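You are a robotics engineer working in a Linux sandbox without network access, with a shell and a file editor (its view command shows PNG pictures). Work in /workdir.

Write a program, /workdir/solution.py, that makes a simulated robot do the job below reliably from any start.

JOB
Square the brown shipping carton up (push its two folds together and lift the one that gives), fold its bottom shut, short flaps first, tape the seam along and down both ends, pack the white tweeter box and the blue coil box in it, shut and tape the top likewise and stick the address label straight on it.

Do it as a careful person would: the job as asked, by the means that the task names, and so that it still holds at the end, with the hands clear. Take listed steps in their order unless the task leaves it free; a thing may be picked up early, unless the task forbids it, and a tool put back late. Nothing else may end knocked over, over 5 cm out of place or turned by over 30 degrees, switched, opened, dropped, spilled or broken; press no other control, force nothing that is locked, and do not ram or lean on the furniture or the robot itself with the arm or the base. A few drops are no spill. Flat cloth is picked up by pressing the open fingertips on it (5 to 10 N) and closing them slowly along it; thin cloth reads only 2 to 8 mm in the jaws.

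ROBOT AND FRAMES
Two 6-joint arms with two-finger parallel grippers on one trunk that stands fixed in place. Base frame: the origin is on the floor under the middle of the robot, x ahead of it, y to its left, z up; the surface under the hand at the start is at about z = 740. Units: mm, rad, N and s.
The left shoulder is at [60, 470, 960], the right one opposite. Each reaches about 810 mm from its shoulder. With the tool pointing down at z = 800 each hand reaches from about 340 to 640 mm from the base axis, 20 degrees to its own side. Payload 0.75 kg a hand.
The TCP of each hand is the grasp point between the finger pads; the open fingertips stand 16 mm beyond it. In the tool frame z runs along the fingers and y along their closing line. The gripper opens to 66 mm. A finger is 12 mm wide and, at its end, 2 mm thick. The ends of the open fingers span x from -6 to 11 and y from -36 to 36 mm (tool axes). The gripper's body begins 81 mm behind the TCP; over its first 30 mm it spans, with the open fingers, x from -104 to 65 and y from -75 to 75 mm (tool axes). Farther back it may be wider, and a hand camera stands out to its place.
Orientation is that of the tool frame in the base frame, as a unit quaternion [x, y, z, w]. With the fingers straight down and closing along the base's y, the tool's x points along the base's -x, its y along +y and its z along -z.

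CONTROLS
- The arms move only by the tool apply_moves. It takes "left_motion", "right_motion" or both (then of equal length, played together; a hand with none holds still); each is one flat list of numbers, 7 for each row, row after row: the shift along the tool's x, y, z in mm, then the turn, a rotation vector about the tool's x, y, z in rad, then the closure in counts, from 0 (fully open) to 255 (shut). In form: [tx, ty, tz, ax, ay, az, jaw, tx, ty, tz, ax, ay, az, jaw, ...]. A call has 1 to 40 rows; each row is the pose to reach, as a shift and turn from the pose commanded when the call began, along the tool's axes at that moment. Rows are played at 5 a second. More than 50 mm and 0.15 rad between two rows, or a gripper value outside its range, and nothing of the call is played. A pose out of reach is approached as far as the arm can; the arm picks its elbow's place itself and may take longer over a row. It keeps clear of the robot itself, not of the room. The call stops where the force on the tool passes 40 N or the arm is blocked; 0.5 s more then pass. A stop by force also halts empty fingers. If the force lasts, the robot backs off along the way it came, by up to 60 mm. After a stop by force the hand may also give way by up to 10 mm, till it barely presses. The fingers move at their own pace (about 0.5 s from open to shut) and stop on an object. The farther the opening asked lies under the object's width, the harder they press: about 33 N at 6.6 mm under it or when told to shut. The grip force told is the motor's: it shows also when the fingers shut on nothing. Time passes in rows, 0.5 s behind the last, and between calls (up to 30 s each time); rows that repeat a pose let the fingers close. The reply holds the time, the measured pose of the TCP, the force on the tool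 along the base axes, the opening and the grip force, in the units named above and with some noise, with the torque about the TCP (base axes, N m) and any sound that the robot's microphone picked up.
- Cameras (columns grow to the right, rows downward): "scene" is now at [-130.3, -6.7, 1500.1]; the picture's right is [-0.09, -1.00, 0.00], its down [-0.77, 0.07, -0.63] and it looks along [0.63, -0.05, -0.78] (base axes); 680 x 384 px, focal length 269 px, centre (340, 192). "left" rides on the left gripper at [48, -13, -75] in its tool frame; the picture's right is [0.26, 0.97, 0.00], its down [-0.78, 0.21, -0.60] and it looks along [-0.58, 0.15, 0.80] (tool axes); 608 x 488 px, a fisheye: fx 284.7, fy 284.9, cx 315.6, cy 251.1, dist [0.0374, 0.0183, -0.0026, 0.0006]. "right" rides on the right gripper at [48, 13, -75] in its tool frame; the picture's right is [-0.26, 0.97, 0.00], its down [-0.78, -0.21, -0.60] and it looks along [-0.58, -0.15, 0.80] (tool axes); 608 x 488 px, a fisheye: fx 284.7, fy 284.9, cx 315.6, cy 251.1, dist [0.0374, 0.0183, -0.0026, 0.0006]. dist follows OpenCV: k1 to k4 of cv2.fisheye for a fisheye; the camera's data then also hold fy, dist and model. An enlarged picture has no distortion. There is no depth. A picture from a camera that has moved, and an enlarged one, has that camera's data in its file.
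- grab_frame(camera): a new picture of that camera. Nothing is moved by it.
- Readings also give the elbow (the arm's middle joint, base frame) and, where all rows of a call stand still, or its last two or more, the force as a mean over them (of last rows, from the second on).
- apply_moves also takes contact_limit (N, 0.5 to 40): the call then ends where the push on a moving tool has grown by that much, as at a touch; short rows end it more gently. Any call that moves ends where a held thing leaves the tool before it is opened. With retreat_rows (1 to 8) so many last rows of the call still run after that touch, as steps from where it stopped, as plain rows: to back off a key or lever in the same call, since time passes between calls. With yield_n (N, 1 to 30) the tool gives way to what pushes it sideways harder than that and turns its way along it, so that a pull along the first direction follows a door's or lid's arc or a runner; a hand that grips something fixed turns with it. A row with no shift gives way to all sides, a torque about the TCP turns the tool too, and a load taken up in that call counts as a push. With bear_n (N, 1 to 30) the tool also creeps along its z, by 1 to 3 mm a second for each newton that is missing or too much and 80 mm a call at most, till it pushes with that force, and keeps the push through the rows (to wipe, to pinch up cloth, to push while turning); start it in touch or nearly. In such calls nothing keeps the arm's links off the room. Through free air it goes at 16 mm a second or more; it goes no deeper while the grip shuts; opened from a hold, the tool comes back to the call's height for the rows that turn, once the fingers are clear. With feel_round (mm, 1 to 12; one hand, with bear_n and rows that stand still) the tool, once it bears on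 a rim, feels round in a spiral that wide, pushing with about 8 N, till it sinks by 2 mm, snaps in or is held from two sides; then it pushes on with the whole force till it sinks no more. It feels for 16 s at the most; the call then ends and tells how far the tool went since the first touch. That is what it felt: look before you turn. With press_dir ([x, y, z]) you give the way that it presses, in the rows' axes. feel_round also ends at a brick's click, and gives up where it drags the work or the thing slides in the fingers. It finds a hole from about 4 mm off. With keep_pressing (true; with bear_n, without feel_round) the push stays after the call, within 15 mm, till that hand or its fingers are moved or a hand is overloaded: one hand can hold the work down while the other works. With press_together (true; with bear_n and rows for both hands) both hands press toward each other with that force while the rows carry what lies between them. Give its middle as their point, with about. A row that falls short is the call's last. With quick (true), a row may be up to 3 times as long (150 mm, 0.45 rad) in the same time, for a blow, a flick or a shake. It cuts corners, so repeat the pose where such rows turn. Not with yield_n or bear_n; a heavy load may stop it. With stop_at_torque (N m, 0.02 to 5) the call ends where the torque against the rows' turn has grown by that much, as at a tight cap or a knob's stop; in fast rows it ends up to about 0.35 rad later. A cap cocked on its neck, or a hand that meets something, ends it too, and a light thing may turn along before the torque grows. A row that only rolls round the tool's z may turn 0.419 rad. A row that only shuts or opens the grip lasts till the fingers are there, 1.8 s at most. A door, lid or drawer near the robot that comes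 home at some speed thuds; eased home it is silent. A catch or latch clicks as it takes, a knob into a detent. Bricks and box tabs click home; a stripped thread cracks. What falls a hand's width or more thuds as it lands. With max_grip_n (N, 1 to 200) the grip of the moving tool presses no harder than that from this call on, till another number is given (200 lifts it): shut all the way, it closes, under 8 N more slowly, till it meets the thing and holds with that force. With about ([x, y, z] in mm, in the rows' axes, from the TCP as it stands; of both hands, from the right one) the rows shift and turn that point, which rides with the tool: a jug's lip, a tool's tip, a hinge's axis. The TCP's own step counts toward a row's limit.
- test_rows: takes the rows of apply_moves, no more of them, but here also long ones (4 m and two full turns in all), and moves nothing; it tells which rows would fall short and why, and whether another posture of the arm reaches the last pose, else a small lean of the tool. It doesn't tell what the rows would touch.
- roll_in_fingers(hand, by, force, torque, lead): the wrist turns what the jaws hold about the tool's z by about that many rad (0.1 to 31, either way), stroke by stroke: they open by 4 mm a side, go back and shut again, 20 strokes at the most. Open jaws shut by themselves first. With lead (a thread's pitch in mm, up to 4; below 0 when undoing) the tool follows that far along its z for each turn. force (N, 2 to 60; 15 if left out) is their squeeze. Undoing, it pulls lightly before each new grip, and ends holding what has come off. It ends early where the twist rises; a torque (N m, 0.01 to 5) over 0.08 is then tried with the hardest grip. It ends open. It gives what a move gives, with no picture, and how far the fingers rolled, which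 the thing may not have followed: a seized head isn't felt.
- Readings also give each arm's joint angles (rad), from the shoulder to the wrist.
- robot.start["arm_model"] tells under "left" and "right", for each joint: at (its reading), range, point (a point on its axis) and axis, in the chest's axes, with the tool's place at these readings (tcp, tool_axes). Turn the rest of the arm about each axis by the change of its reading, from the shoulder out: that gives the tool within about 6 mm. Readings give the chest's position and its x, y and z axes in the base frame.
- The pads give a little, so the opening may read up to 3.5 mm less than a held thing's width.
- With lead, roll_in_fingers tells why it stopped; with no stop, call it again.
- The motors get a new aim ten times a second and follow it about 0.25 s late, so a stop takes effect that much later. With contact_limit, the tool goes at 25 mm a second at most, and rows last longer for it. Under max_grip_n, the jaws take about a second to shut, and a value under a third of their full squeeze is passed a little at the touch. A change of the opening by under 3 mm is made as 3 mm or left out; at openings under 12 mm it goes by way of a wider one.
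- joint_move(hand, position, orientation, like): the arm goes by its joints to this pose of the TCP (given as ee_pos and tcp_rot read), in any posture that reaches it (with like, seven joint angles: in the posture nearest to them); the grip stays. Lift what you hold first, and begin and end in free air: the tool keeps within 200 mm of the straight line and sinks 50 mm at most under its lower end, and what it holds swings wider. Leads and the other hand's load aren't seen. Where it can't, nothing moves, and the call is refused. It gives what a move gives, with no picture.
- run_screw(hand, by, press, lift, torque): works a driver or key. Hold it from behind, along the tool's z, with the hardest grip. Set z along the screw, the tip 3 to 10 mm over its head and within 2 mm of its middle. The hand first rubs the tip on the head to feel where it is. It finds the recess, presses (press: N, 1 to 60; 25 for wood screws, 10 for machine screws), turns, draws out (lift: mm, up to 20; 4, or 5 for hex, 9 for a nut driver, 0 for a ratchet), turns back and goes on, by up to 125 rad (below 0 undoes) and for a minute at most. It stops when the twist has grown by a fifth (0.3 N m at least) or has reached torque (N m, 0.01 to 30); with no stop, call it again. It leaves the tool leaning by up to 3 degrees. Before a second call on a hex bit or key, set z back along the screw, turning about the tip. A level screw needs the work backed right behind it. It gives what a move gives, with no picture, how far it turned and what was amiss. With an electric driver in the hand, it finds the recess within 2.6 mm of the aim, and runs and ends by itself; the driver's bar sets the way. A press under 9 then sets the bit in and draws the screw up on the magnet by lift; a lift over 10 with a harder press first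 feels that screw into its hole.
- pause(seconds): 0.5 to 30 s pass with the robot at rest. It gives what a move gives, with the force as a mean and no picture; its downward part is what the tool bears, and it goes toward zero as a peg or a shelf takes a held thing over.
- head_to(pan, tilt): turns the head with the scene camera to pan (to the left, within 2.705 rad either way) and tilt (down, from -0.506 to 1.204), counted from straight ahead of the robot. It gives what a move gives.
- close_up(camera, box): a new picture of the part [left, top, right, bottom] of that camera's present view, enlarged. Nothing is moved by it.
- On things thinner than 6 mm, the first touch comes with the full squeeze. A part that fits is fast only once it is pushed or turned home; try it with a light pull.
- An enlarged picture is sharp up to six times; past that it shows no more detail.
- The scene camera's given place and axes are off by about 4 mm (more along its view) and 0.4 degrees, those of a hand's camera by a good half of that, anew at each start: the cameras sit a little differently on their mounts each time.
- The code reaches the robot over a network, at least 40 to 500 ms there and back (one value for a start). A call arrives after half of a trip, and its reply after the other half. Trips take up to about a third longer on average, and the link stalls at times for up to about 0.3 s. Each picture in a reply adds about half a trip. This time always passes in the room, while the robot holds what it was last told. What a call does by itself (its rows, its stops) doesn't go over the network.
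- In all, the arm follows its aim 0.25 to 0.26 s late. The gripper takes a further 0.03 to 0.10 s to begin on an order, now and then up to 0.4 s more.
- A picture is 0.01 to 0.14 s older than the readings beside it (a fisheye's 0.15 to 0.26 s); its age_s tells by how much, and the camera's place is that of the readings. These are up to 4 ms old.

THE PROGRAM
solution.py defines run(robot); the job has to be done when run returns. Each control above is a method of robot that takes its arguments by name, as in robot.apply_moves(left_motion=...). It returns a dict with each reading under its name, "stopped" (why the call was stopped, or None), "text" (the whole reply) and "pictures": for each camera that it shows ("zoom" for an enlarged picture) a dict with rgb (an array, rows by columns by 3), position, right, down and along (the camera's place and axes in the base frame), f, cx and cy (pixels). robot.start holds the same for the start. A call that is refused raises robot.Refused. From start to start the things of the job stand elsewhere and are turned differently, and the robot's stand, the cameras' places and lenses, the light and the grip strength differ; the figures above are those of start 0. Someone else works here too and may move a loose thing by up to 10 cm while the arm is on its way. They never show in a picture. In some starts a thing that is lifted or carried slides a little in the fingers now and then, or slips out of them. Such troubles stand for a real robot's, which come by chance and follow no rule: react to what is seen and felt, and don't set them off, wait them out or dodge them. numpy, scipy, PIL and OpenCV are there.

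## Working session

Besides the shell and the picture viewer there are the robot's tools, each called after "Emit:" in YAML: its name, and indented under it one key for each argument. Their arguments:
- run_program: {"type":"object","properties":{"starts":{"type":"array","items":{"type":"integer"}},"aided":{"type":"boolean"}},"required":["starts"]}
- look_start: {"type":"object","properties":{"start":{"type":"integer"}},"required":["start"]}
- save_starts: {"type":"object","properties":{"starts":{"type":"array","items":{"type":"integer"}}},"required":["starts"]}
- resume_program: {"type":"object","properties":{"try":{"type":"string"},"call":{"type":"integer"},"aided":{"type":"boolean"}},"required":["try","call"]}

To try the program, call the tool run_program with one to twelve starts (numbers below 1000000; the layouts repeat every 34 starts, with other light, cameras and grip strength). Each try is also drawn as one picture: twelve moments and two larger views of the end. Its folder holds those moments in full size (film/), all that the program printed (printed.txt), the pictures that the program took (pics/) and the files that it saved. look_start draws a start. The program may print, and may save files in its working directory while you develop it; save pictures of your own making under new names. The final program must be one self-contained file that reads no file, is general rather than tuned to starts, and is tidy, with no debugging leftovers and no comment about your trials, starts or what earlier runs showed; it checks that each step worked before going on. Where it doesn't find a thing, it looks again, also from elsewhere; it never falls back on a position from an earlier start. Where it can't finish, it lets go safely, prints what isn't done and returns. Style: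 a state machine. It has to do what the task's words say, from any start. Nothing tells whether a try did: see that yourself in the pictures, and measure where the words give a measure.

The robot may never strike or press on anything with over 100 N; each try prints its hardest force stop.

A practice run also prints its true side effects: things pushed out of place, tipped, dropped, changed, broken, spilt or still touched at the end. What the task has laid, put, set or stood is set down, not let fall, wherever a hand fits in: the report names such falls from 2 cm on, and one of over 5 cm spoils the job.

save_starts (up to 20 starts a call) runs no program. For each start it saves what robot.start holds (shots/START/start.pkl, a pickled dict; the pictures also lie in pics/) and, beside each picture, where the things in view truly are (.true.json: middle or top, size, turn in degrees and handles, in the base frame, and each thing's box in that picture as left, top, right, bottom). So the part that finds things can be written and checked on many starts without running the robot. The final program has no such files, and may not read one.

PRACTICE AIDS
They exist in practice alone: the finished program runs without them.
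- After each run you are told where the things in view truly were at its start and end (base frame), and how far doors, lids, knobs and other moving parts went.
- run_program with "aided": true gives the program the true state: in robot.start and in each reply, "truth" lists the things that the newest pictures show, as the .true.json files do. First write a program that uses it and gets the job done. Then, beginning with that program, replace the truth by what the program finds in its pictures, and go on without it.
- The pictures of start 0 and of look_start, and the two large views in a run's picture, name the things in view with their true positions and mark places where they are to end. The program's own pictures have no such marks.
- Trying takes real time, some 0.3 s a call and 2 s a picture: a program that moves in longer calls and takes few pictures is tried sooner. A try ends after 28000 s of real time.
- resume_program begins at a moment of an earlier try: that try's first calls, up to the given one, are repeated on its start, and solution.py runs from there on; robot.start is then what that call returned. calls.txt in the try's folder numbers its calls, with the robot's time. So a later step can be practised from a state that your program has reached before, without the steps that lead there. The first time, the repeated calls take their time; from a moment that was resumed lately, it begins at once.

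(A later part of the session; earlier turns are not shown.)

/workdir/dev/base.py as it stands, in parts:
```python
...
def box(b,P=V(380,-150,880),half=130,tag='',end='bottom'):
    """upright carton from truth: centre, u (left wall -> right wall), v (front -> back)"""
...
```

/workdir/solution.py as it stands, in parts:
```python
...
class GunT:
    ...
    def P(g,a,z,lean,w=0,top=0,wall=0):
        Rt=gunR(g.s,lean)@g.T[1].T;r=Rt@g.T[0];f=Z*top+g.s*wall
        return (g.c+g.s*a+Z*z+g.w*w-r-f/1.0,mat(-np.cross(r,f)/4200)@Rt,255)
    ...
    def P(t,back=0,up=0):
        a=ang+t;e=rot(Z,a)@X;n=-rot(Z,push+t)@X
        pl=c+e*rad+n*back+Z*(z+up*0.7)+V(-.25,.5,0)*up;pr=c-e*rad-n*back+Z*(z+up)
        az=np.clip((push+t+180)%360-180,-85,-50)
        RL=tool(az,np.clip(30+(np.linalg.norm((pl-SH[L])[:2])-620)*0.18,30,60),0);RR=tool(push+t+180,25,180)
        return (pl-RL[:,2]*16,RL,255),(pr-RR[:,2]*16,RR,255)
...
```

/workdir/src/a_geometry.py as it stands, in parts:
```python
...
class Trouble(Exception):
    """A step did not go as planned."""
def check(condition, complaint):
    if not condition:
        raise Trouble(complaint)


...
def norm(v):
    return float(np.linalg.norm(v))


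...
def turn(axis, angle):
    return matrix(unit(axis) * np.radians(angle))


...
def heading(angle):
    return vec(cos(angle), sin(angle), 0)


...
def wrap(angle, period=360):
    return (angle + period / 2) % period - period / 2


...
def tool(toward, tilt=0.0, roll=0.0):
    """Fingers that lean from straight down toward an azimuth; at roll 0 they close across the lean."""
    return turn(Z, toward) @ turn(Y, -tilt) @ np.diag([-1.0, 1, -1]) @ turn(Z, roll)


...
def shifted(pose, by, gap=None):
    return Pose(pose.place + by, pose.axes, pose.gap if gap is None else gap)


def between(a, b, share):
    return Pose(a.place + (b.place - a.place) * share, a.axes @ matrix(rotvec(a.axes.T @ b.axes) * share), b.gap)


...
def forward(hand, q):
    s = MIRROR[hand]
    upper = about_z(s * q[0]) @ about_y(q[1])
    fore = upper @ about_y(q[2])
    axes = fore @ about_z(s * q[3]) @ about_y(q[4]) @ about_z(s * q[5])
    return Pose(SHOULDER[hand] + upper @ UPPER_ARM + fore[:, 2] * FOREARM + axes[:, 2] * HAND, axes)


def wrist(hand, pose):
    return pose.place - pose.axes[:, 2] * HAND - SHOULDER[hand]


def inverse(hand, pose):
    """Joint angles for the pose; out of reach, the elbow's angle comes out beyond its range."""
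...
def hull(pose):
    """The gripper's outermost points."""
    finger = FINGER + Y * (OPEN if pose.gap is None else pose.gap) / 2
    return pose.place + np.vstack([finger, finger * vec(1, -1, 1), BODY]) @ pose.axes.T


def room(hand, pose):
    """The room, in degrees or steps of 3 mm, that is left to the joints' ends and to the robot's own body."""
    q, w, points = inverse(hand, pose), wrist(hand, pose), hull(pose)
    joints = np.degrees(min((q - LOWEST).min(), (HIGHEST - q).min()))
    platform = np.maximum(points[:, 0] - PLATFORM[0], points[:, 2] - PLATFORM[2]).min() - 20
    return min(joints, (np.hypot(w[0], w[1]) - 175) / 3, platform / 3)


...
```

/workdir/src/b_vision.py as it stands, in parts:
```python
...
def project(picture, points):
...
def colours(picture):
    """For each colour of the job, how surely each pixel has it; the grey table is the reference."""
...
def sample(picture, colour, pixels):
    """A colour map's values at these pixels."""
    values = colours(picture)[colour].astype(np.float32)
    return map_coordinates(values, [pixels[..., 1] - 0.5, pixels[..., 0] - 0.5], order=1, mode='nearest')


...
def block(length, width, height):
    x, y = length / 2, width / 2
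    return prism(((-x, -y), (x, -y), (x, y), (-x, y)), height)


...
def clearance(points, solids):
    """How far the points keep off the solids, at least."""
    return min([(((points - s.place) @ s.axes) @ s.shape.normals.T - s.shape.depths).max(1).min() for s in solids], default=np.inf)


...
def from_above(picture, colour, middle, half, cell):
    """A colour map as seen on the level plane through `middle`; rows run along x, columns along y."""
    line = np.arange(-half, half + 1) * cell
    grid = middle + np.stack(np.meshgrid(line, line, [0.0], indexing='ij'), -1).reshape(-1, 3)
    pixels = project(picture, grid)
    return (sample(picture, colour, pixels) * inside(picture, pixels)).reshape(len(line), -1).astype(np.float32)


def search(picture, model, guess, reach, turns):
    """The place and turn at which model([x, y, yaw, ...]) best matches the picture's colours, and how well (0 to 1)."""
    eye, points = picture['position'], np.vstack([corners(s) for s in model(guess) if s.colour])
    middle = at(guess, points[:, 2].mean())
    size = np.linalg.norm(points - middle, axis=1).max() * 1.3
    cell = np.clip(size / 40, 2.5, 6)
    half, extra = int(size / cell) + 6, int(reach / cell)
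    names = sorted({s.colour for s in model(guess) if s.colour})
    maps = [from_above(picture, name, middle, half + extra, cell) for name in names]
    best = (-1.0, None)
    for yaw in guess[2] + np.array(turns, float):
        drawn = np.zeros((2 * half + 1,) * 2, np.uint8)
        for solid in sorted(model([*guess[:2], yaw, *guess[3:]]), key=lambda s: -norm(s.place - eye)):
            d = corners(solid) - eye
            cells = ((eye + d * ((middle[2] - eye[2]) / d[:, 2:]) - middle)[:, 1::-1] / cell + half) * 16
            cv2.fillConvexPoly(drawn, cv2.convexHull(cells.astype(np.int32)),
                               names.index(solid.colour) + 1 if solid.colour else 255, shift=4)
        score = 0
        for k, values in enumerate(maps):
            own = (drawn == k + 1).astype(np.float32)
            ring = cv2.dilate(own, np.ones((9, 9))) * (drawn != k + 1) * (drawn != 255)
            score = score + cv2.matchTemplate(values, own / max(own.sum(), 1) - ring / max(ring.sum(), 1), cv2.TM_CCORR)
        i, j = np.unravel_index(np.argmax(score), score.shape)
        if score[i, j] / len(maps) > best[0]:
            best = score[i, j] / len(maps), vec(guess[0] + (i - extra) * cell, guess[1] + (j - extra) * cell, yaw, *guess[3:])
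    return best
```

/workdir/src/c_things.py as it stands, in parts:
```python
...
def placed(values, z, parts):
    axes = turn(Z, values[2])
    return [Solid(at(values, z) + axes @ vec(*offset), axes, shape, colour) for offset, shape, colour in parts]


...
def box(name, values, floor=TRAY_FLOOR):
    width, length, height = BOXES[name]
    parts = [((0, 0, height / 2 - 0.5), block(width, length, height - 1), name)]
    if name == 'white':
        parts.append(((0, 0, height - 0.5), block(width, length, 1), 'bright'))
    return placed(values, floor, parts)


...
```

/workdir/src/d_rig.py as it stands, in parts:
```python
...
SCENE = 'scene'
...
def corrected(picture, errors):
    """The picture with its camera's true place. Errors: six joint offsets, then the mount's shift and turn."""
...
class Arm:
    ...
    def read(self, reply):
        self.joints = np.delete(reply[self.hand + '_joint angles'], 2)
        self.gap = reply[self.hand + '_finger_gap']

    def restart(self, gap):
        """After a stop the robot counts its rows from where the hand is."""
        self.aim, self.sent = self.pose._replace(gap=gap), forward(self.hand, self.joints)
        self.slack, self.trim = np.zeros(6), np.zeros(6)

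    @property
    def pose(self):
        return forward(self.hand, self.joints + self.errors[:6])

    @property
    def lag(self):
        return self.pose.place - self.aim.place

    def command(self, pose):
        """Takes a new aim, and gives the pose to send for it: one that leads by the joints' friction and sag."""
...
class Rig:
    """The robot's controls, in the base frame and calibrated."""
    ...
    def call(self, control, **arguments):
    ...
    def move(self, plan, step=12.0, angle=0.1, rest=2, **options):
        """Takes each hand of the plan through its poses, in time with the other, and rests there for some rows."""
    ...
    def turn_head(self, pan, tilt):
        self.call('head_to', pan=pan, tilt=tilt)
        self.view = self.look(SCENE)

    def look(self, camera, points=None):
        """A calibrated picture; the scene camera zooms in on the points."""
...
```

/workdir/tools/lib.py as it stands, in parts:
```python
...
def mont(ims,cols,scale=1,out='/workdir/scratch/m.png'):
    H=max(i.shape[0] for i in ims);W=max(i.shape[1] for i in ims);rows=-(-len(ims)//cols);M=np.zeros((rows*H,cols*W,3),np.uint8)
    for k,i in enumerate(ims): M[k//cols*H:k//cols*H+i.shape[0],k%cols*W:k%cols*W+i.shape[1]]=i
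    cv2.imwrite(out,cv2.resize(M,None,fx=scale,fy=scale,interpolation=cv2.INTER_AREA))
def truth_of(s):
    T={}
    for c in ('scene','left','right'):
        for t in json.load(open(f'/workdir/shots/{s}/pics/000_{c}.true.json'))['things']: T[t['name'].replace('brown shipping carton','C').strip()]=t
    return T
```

```bash
cd /workdir; cat > src/e_scene.py <<'E'


# ---------------------------------------------------------------- the scene

CARTON, PARTS_TRAY, TAPE_GUN, FEEDER = 'carton', 'tray', 'tape gun', 'label'
WORKPLACE = vec(440, -280, TABLE)
PARK = {LEFT: Pose(vec(240, 230, 1040), tool(-50), OPEN), RIGHT: Pose(vec(300, -740, 1060), tool(0), OPEN)}
# Place, azimuth, tilt and roll of varied postures in which the hand cameras see the table.
POSTURES = {LEFT: [(250, 70, 940, -80, 40, 0), (360, 40, 950, -120, 40, 0), (290, 60, 920, -40, 40, 180),
                   (360, -50, 920, 10, 20, 180), (310, -30, 920, 0, 40, 0), (270, -120, 930, -90, 50, 180),
                   (420, -140, 920, -80, 50, 180)],
            RIGHT: [(270, -600, 920, 120, 30, 0), (270, -590, 900, 40, 50, 0), (350, -580, 930, 40, 40, 180),
                    (400, -180, 950, 70, 50, 180), (340, -20, 950, -10, 0, 0), (370, -70, 920, -10, 50, 180),
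                    (290, -180, 920, -20, 50, 180)]}


class Thing:
    """A model, its values as last seen or expected, and how far those beyond x, y and yaw may be off."""

    def __init__(self, model, values, spread=()):
        self.model, self.values, self.spread = model, vec(*values), vec(12, 12, 6, *spread)

    @property
    def solids(self):
        return self.model(self.values)

    @property
    def corners(self):
        return np.vstack([corners(solid) for solid in self.solids])

    @property
    def place(self):
        return at(self.values, TABLE)

    @property
    def yaw(self):
        return self.values[2]


def gripper(pose):
    """The gripper as solids."""
    parts = [((-6, 0, -130), block(68, 152, 116)), ((-78, 0, -112), block(76, 44, 46)), ((0, 0, -56), block(56, 110, 32))]
    parts += [((0, side * ((pose.gap or 0) / 2 + 8), -14), block(24, 16, 56)) for side in (-1, 1)]
    return [Solid(pose.place + pose.axes @ vec(*offset), pose.axes, shape, None) for offset, shape in parts]


def raised(hand, pose, z):
    """The pose lifted till its lowest point is at z, and drawn in as far as the arm's reach asks."""
    lift = z - hull(pose)[:, 2].min()
    if lift <= 0:
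        return pose
    w = wrist(hand, pose) + Z * lift
    return shifted(pose, Z * lift - at(w, 0) * max(0, 1 - np.sqrt(595 ** 2 - w[2] ** 2) / norm(w[:2])))


def route(hand, start, goal, obstacles):
    """Poses from start to goal: up as far as needed, across by the joints, and down."""
    best = (-np.inf, None)
    ends = [(pose.place, clearance(hull(pose), obstacles)) for pose in (start, goal)]
    for z in (0, 830, 870, 910, 950, 990, 1030, 1070):
        a, b = raised(hand, start, z), raised(hand, goal._replace(gap=start.gap), z)
        qa, qb = inverse(hand, a), inverse(hand, b)
        n = int(np.abs((qb - qa) * vec(2.5, 2.5, 2, 1, 1, 1)).max() / 0.11) + 1
        path = [between(start, a, k / 4) for k in range(1, 4) if a is not start]
        path += [forward(hand, qa + (qb - qa) * k / n)._replace(gap=start.gap) for k in range(n + 1)]
        path += [between(b, goal, k / 4) for k in range(1, 5)]
        spare = min(min(clearance(hull(pose), obstacles) - min(28, *(c + 0.2 * norm(pose.place - p) for p, c in ends)),
                        room(hand, pose) * 5) for pose in path)
        best = max(best, (spare, path), key=lambda rated: rated[0])
        if spare > -3:
            break
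    check(best[0] > -14, f'there is no free way for the {hand} hand')
    return best[1]


class Scene:
    """The things on the table, the looks that find them, and the hands' ways between them."""

    def __init__(self, rig):
        self.rig, self.things = rig, {}
        self.front, self.left, self.back = 220.0, 180.0, 590.0

    def solids(self, *but):
        return [solid for name, thing in self.things.items() if name not in but for solid in thing.solids]

    def obstacles(self, *but):
        """The things, the table, and what stands behind the work."""
        room_parts = [((500, -300, TABLE - 50), block(1000, 1400, 100)), ((self.back + 100, -340, 880), block(200, 460, 280))]
        return self.solids(*but) + [Solid(vec(*place), np.eye(3), shape, None) for place, shape in room_parts]

    def travel(self, hand, goal, **options):
        other = self.rig.arms[HANDS[hand == LEFT]].aim
        path = route(hand, self.rig.arms[hand].aim, goal, self.obstacles() + gripper(other))
        self.rig.arms[hand].trim[:] = 0
        self.rig.move({hand: path}, **{'step': 40, 'angle': 0.13, **options})

    def park(self, *hands):
        for hand in hands:
            arm = self.rig.arms[hand]
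            if norm(arm.aim.place - PARK[hand].place) > 1:
                self.travel(hand, PARK[hand]._replace(gap=arm.aim.gap))

    def match(self, thing, pictures, reach, turns):
        """The thing's best fit: at its last place, or where its colours show near there."""
        others = [s for other in self.things.values() if other is not thing for s in other.solids]
        others += [s for arm in self.rig.arms.values() for s in gripper(arm.pose._replace(gap=arm.gap))]
        guesses = [thing.values] + [search(pictures[0], thing.model, thing.values, reach, turns)[1]] * (reach > 0)
        fits = [fit(lambda values: (thing.model(values), pictures), guess, thing.spread, others) for guess in guesses]
        return max(fits, key=lambda found: found.count * found.share)

    def glance(self, name, *cameras, reach=110):
        """Looks at a thing with the hands where they are; tells whether it was seen."""
        thing = self.things[name]
        found = self.match(thing, [self.rig.look(camera, thing.corners) for camera in cameras], reach, range(-30, 31, 6))
        seen = found.share > 0.6 and found.count >= 20
        if seen:
            thing.values = found.values
        return seen

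    def locate(self, name):
        """Finds a thing with empty hands: where it was, else with the hands out of the way, else anywhere."""
        if not self.glance(name, SCENE):
            self.park(*HANDS)
            self.seek(name, self.things.pop(name))
        return self.things[name]

    def seek(self, name, thing):
        """Looks for a thing all over the table: with the scene camera, then from above with the hand cameras."""
        self.things[name], last = thing, thing.values
        for camera in (SCENE, *HANDS):
            if camera != SCENE:
                self.travel(camera, Pose(vec(330, -100 * MIRROR[camera] - 130, 1060), tool(-10 * MIRROR[camera], 10), OPEN))
            picture = self.rig.look(camera)
            if camera != SCENE:
                self.park(camera)
            for middle, reach in ((last, 160), (WORKPLACE, 480)):
                thing.values = search(picture, thing.model, [*middle[:2], *last[2:]], reach, range(-180, 180, 8))[1]
                if self.glance(name, SCENE, reach=25):
                    return
        thing.values = last
        raise Trouble(f'the {name} cannot be found')

    def survey(self):
        """Finds the job's things and the table's edges."""
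        self.seek(CARTON, Thing(flat_carton, (*WORKPLACE[:2], 0)))
        self.face_carton()
        self.seek(PARTS_TRAY, Thing(tray, (*WORKPLACE[:2] * vec(0.8, 0), 0)))
        for name in BOXES:
            self.seek(name, Thing(functools.partial(box, name), self.things[PARTS_TRAY].values))
        self.glance(PARTS_TRAY, SCENE, reach=0)
        self.seek(TAPE_GUN, Thing(lying_gun, (WORKPLACE[0], 2.4 * WORKPLACE[1], 0)))
        self.seek(FEEDER, Thing(feeder, self.things[PARTS_TRAY].values * vec(1, 1, 0) + X * 150))
        self.find_edges()

    def face_carton(self):
        """The flat carton's outline is the same either way round; the slots between its flaps tell the way."""
        carton = self.things[CARTON]
        picture = self.rig.look(SCENE, carton.corners)
        grid = np.stack(np.meshgrid(np.arange(-60.0, 61), np.r_[-115:-65:4, 65:115:4], [12.0], indexing='ij'), -1)
        pixels = project(picture, carton.place + grid.reshape(-1, 3) @ turn(Z, carton.yaw).T)
        light = sample(picture, 'light', pixels).reshape(grid.shape[:2]).mean(1)
        if light[85:106].min() - light[70:].mean() < light[15:36].min() - light[:51].mean():
            carton.values[2] += 180
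        carton.values[2] = wrap(carton.yaw + 90) - 90

    def find_edges(self):
        """How far the table's top shows toward the robot and to the left, and how far the things reach back."""
        half, cell = 130, 5
        plain = from_above(self.rig.look(SCENE), 'white', WORKPLACE, half, cell) > 0.5
        x, y = (WORKPLACE[:2] + np.arange(-half, half + 1)[:, None] * cell).T
        self.front = x[(x < 400) & (plain[:, (-760 < y) & (y < 60)].mean(1) < 0.15)].max(initial=200) + cell
        self.left = y[(y > 40) & (plain[(self.front < x) & (x < 620)].mean(0) < 0.15)].min(initial=200) - cell
        self.back = max(self.back, self.things[CARTON].corners[:, 0].max())

    def calibrate(self):
        """Fits the things' places, the joints' offsets and the cameras' mounts to pictures from many postures."""
        names = (CARTON, PARTS_TRAY, *BOXES, TAPE_GUN)
        things = [self.things[name] for name in names]
        pictures = []
        for hand in HANDS:
            for posture in POSTURES[hand]:
                self.travel(hand, Pose(vec(*posture[:3]), tool(*posture[3:]), OPEN))
                pictures.append(self.rig.look(hand))
            self.park(hand)
        pictures += [self.rig.look(SCENE, self.things[name].corners) for name in (CARTON, PARTS_TRAY, TAPE_GUN)]

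        def model(values):
            errors = dict(zip((*HANDS, SCENE), values[:36].reshape(3, 12)))
            return ([solid for thing, own in zip(things, values[36:].reshape(-1, 3)) for solid in thing.model(own)],
                    [corrected(picture, errors[picture['camera']]) for picture in pictures])

        arm = np.r_[np.radians([0.7, 1, 1, 2, 1.3, 2.5]), [2.5] * 3, [0.0045] * 3]
        head = np.r_[[1e-6] * 6, [4] * 3, [0.007] * 3]
        found = fit(model, np.r_[np.zeros(36), np.ravel([thing.values for thing in things])],
                    np.r_[arm, arm, head, [12, 12, 3] * len(things)], self.solids(*names), (30, 20, 12, 8, 5, 4))
        check(found.share > 0.6, 'the pictures do not agree')
        for hand, errors in zip(HANDS, found.values[:24].reshape(2, 12)):
            self.rig.arms[hand].recalibrate(errors)
        self.rig.head_errors = found.values[24:36]
        for thing, values in zip(things, found.values[36:].reshape(-1, 3)):
            thing.values = values
        return found
E
python3 - <<'E'
p='/workdir/src/d_rig.py';s=open(p).read()
s=s.replace('''    @property
    def pose(self):''','''    def recalibrate(self, errors):
        self.aim = forward(self.hand, inverse(self.hand, self.aim) + (errors - self.errors)[:6])._replace(gap=self.aim.gap)
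        self.errors = errors

    @property
    def pose(self):''')
open(p,'w').write(s)
E
cat > scratch/t2.py <<'E'
import sys;sys.path.insert(0,'/workdir/tools')
from lib import *
class R0:
    class Refused(Exception):pass
    def __init__(s,n): s.start=pickle.load(open(f'/workdir/shots/{n}/start.pkl','rb'))
    def grab_frame(s,camera): return s.start
    def close_up(s,camera,box):
        p=dict(s.start['pictures']['scene']);k=680/(box[2]-box[0])
        p['rgb']=cv2.resize(p['rgb'][box[1]:box[3],box[0]:box[2]],(680,384),interpolation=cv2.INTER_CUBIC)
        p['fy']=p['f']*384/(box[3]-box[1]);p['f']*=k;p['cx']=(p['cx']-box[0])*k;p['cy']=(p['cy']-box[1])*384/(box[3]-box[1]);return {'pictures':{'zoom':p}}
for n in map(int,sys.argv[1:]):
    rig=Rig(R0(n));rig.view=rig.look(SCENE);sc=Scene(rig);sc.travel=lambda *a,**k:None;T=truth_of(n);t=time.time()
    try: sc.survey()
    except Trouble as e: print(e,end=' ');sc.find_edges()
    out=''
    for k,nm in ((CARTON,'C'),(PARTS_TRAY,'orange parts tray'),('white','white tweeter box'),('blue','blue coil box'),(TAPE_GUN,'red tape gun'),(FEEDER,'address label')):
        if nm in T and k in sc.things:
            c=vec(*T[nm]['centre']);y=T[nm]['yaw']
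            if k==CARTON: c=c+75*heading(y)
            if k==TAPE_GUN: c=vec(*T[nm]['handles'][0])
            if k==FEEDER: y+=90
            v=sc.things[k].values;out+=' | %s %3.0f %3.0f %3.0f'%(k[:4],*(v[:2]-c[:2]),wrap(v[2]-y,360 if k in(CARTON,TAPE_GUN,FEEDER) else 180))
    print(n,'%.0fs'%(time.time()-t),sc.front,sc.left,int(sc.back),int(sc.things[CARTON].yaw),out)
E
python3 scratch/t2.py 0 1 2 3 4 5 12 27
```

```text
the blue cannot be found 0 1s 205.0 190.0 593 -72  | cart   5  -4   2 | tray   4  -3  -0 | whit   5  -1   1 | blue   2 -48  -2
the carton cannot be found 1 1s 205.0 190.0 626 0  | cart -14  19 -16
the tray cannot be found 2 1s 315.0 185.0 629 -83  | tray -102 -45 -77
the tray cannot be found 3 1s 205.0 185.0 619 -69  | cart   0  -6  -0 | tray  26   3 -79
the tray cannot be found 4 1s 205.0 80.0 590 -64  | cart   3  -5   0 | tray  39  37 -79
the tray cannot be found 5 1s 315.0 190.0 727 -53  | cart   0  -1  -0 | tray -83 -58  86
the tray cannot be found 12 1s 205.0 185.0 590 86  | tray  24 -17 -90
the blue cannot be found 27 2s 205.0 190.0 590 -73  | cart   3  -7  -0 | tray   0  -3   0 | whit   2  -4   2 | blue   5 -48  -2
```

```bash
cd /workdir; python3 - <<'E'
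import sys;sys.path.insert(0,'tools')
from lib import *
a=cv2.imread('runs/069_start27/pics/366_zoom.png');b=cv2.imread('runs/073_start27/pics/004_zoom.png')
import glob
c=cv2.imread(glob.glob('runs/003*/pics/005_zoom.png')[0])
T,D=pickle.load(open('runs/067_start3/D.pkl','rb'))
mont([a,b,c,D[9][3]['rgb'][50:434,:,::-1]],2,1.2)
E
```

```text
(no output)
```

View /workdir/scratch/m.png

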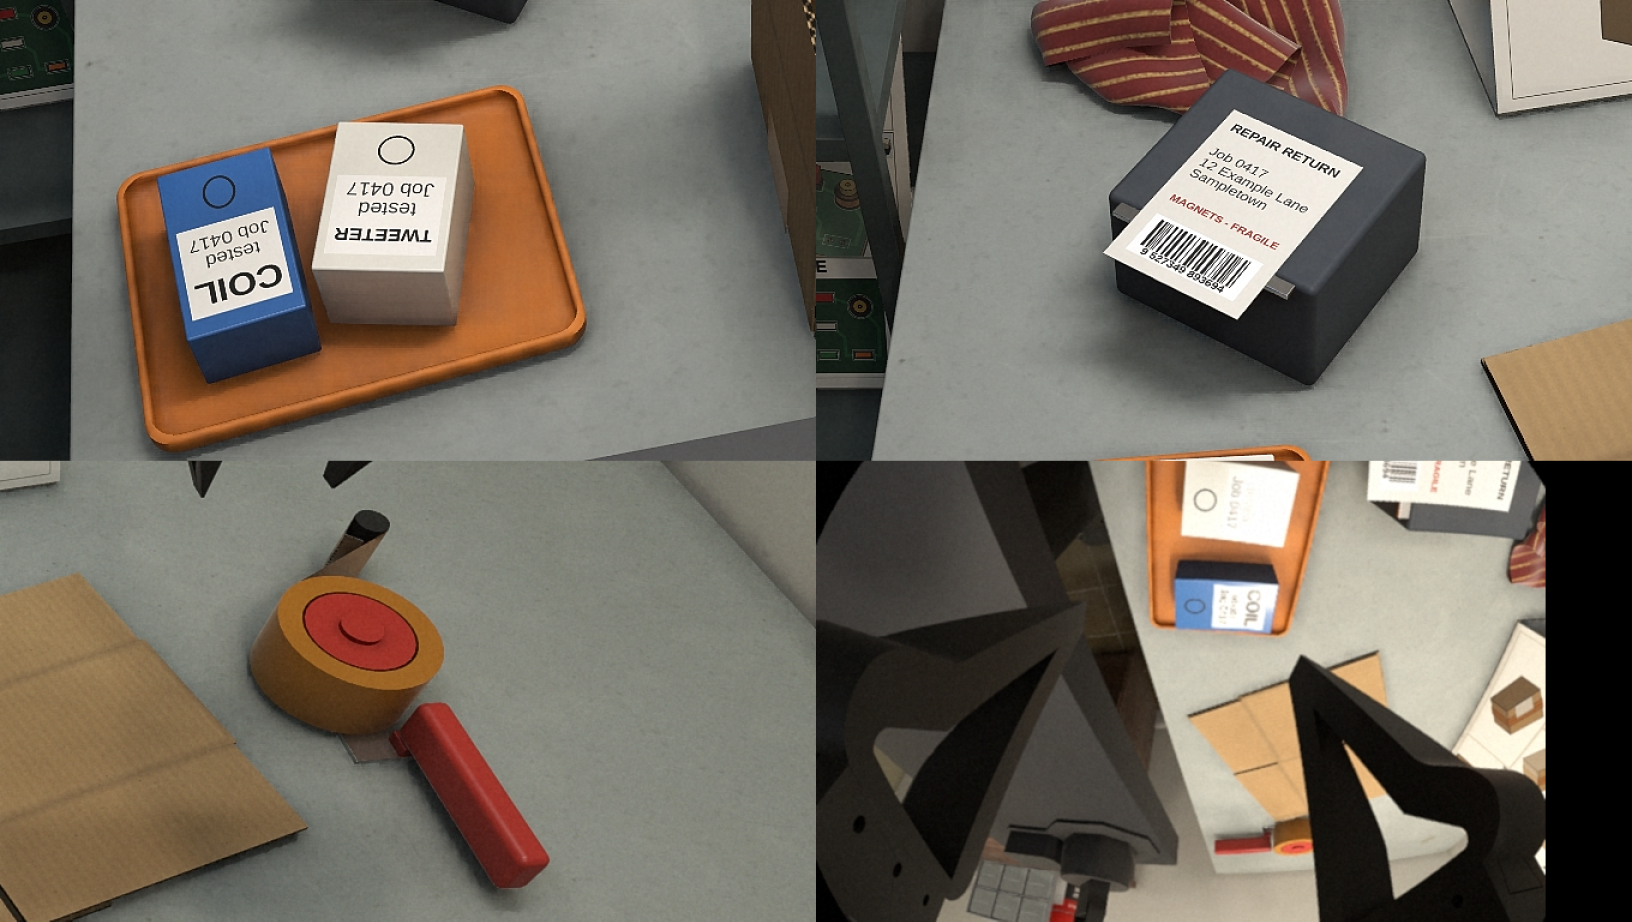

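```bash
cd /workdir; python3 - <<'E'
p='src/c_things.py';s=open(p).read()
s=s.replace('''    parts = [((0, 0, height / 2 - 0.5), block(width, length, height - 1), name)]
    if name == 'white':
        parts.append(((0, 0, height - 0.5), block(width, length, 1), 'bright'))
    return placed(values, floor, parts)
''','''    top = (0, block(width, length, 1)) if name == 'white' else (15, block(44, 47, 1))
    return placed(values, floor, [((0, 0, height / 2 - 0.5), block(width, length, height - 1), name),
                                  ((0, top[0], height - 0.5), top[1], 'bright')])
''')
open(p,'w').write(s)
p='src/b_vision.py';s=open(p).read()
a=s.index('def search(');
s=s[:a]+'''def search(picture, model, guess, reach, turns, others=()):
    """The values, but for x, y and yaw as guessed, at which the model best matches the picture's colours."""
    eye, points = picture['position'], np.vstack([corners(s) for s in model(guess) if s.colour])
    middle = at(guess, points[:, 2].mean())
    size = np.linalg.norm(points - middle, axis=1).max() * 1.3
    cell = np.clip(size / 40, 2.5, 6)
    half, extra = int(size / cell) + 6, int(reach / cell)
    names = sorted({s.colour for s in model(guess) if s.colour})

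    def drawing(solids, half):
        """The solids as seen on the plane: the number of each cell's colour, 255 for any other."""
        drawn = np.zeros((2 * half + 1,) * 2, np.uint8)
        for solid in sorted(solids, key=lambda s: -norm(s.place - eye)):
            d = corners(solid) - eye
            if d[:, 2].max() < -20:
                cells = ((eye + d * ((middle[2] - eye[2]) / d[:, 2:]) - middle)[:, 1::-1] / cell + half) * 16
                cv2.fillConvexPoly(drawn, cv2.convexHull(cells.astype(np.int32)),
                                   names.index(solid.colour) + 1 if solid.colour in names else 255, shift=4)
        return drawn

    covered = drawing(others, half + extra) > 0
    maps = [np.where(covered, np.float32(0.4), from_above(picture, name, middle, half + extra, cell)) for name in names]
    best = (-np.inf, None)
    for yaw in guess[2] + np.array(turns, float):
        drawn, score = drawing(model([*guess[:2], yaw, *guess[3:]]), half), 0
        for k, values in enumerate(maps):
            own = (drawn == k + 1).astype(np.float32)
            ring = cv2.dilate(own, np.ones((9, 9))) * (drawn != k + 1) * (drawn != 255)
            score = score + cv2.matchTemplate(values, own / max(own.sum(), 1) - ring / max(ring.sum(), 1), cv2.TM_CCORR)
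        i, j = np.unravel_index(np.argmax(score), score.shape)
        if score[i, j] > best[0]:
            best = score[i, j], vec(guess[0] + (i - extra) * cell, guess[1] + (j - extra) * cell, yaw, *guess[3:])
    return best[1]
'''
open(p,'w').write(s)
p='src/e_scene.py';s=open(p).read()
s=s.replace('''        others = [s for other in self.things.values() if other is not thing for s in other.solids]
        others += [s for arm in self.rig.arms.values() for s in gripper(arm.pose._replace(gap=arm.gap))]
        guesses = [thing.values] + [search(pictures[0], thing.model, thing.values, reach, turns)[1]] * (reach > 0)
''','''        others, guesses = self.in_front(thing), [thing.values]
        if reach:
            guesses.append(search(pictures[0], thing.model, thing.values, reach, turns, others))
''')
s=s.replace('''    def match(self''','''    def in_front(self, thing):
        """What may hide the thing."""
        return ([solid for other in self.things.values() if other is not thing for solid in other.solids]
                + [solid for arm in self.rig.arms.values() for solid in gripper(arm.pose._replace(gap=arm.gap))])

    def match(self''')
s=s.replace('''                thing.values = search(picture, thing.model, [*middle[:2], *last[2:]], reach, range(-180, 180, 8))[1]
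''','''                thing.values = search(picture, thing.model, [*middle[:2], *last[2:]], reach, range(-180, 180, 8),
                                      self.in_front(thing))
''')
a=s.index("        self.seek(CARTON, Thing(flat");b=s.index("        self.find_edges()")
s=s[:a]+'''        self.seek('blue', Thing(functools.partial(box, 'blue'), (WORKPLACE[0] - 80, 0, 0)))
        self.seek('white', Thing(functools.partial(box, 'white'), self.things['blue'].values))
        self.seek(PARTS_TRAY, Thing(tray, (self.things['blue'].values + self.things['white'].values) / 2))
        self.seek(CARTON, Thing(flat_carton, (*WORKPLACE[:2], 0)))
        self.face_carton()
        self.seek(TAPE_GUN, Thing(lying_gun, self.things[CARTON].place * vec(1, 1, 0) - Y * 320))
        self.seek(FEEDER, Thing(feeder, self.things[PARTS_TRAY].place * vec(1, 1, 0) + X * 150))
'''+s[b:]
open(p,'w').write(s)
E
cat >> scratch/t2.py <<'E'
E
sed -i 's/^for n in map/def G(self,name,*c,reach=110):\n    thing=self.things[name];f=self.match(thing,[self.rig.look(k,thing.corners) for k in c],reach,range(-30,31,6));log.append("%s %.2f\/%d"%(name[:2],f.share,f.count));ok=f.share>0.6 and f.count>=20\n    if ok: thing.values=f.values\n    return ok\nScene.glance=G\nfor n in map/; s/^    rig=Rig/    log=[];rig=Rig/; s/,out)$/,out,"||"," ".join(log[:8]))/' scratch/t2.py; python3 scratch/t2.py 0 1 2 3 4 5 12 27
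```

```text
the blue cannot be found Traceback (most recent call last):
  File "/workdir/scratch/t2.py", line 18, in <module>
    try: sc.survey()
         ~~~~~~~~~^^
  File "/workdir/src/e_scene.py", line 151, in survey
    self.seek('blue', Thing(functools.partial(box, 'blue'), (WORKPLACE[0] - 80, 0, 0)))
    ~~~~~~~~~^^^^^^^^^^^^^^^^^^^^^^^^^^^^^^^^^^^^^^^^^^^^^^^^^^^^^^^^^^^^^^^^^^^^^^^^^^
  File "/workdir/src/e_scene.py", line 147, in seek
    raise Trouble(f'the {name} cannot be found')
lib.Trouble: the blue cannot be found

During handling of the above exception, another exception occurred:

Traceback (most recent call last):
  File "/workdir/scratch/t2.py", line 19, in <module>
    except Trouble as e: print(e,end=' ');sc.find_edges()
                                          ~~~~~~~~~~~~~^^
  File "/workdir/src/e_scene.py", line 178, in find_edges
    self.back = max(self.back, self.things[CARTON].corners[:, 0].max())
                               ~~~~~~~~~~~^^^^^^^^
KeyError: 'carton'
```

```bash
cd /workdir; cat > tools/build.py <<'E'
"""build.py -> final solution.py ; build.py x/EXP.py -> with the dev layer and an experiment appended"""
import sys,glob,py_compile
parts=sorted(glob.glob('/workdir/src/[a-y]_*.py'))
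if len(sys.argv)>1: parts+=['/workdir/src/z_dev.py']+sys.argv[1:]
open('/workdir/solution.py','w').write(''.join(open(p).read() for p in parts))
py_compile.compile('/workdir/solution.py',doraise=True)
E
mkdir -p x; cat > src/z_dev.py <<'E'


# ---------------------------------------------------------------- development layer
import pickle, time
np.set_printoptions(precision=1, suppress=True, linewidth=200)
TRUTH = {}
def slim(p): return {**p, 'maps': {}}
_call = Rig.call
def _counted(self, control, **kw):
    self.calls = getattr(self, 'calls', 0) + 1
    r = _call(self, control, **kw)
    if r.get('truth'):
        for t in r['truth']: TRUTH[t['name'].replace('brown shipping carton', 'C').strip()] = t
    return r
Rig.call = _counted
E
cat > x/c1.py <<'E'
def run(robot):
    rig=Rig(robot);sc=Scene(rig);D=[];lags=[]
    sc.park(*HANDS);rig.turn_head(-0.35,0.85);D.append(rig.view)
    for lo,hi in (((230,-160,740),(520,170,790)),((420,-160,740),(680,170,815)),((220,-620,740),(640,-100,750)),((250,-780,740),(700,-540,790))):
        D.append(rig.look(SCENE,vec(*itertools.product(*zip(lo,hi)))))
    for hand in HANDS:
        for p in POSTURES[hand]:
            sc.travel(hand,Pose(vec(*p[:3]),tool(*p[3:]),OPEN));a=rig.arms[hand]
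            D.append(rig.look(hand));lags.append((hand,a.slack.copy(),np.degrees(a.joints-inverse(hand,a.aim)),norm(wrist(hand,a.aim)[:2]),a.lag))
        sc.park(hand)
    pickle.dump((TRUTH,[slim(p) for p in D],lags),open('D.pkl','wb'))
    rig.call('head_to',pan=1.5,tilt=-0.5)
E
python3 tools/build.py x/c1.py
cat > tools/mock.py <<'E'
"""kinematic dry run of solution.py: python3 tools/mock.py START..."""
import sys,pickle,runpy,json,os,glob,numpy as np
from scipy.spatial.transform import Rotation as Rot
G=runpy.run_path('/workdir/solution.py');forward,inverse,Pose,HANDS=[G[k] for k in ('forward','inverse','Pose','HANDS')]
class Mock:
    mock=True
    class Refused(Exception): pass
    def __init__(s,n):
        s.number=n;s.start=pickle.load(open(f'/workdir/shots/{n}/start.pkl','rb'));s.st=dict(s.start);s.n=0;s.rows=0;s.pics=0;s.st['stopped']=None
    def out(s): s.n+=1;return dict(s.st)
    def apply_moves(s,**k):
        for h in HANDS:
            if h+'_motion' in k:
                r=np.array(k[h+'_motion']).reshape(-1,7);P=forward(h,np.delete(s.st[h+'_joint angles'],2));x=r[-1]
                assert len(r)<=40 and (r[:,6]>=0).all() and (r[:,6]<=255).all()
                assert np.linalg.norm(np.diff(np.vstack([[0]*3,r[:,:3]]),axis=0),axis=1).max()<50
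                s.st[h+'_joint angles']=list(np.insert(inverse(h,Pose(P.place+P.axes@x[:3],P.axes@Rot.from_rotvec(x[3:6]).as_matrix())),2,0));s.st[h+'_finger_gap']=66*(1-x[6]/255)
        s.rows+=len(r);return s.out()
    def pause(s,**k): return s.out()
    head_to=pause
    def grab_frame(s,**k): s.pics+=1;return s.out()
    def close_up(s,**k): r=s.grab_frame();r['pictures']={'zoom':r['pictures']['scene']};return r
os.chdir('/workdir/scratch')
for n in (sys.argv[1:] if sys.argv[1]!='all' else range(34)):
    m=Mock(int(n));G['run'](m);print('mock',n,'calls',m.n,'rows',m.rows,'pics',m.pics)
E
time python3 tools/mock.py 0 4 27
```

```text
mock 0 calls 41 rows 570 pics 19
mock 4 calls 41 rows 571 pics 19
mock 27 calls 41 rows 571 pics 19
real	0m1.205s
user	0m1.337s
sys	0m0.048s
```

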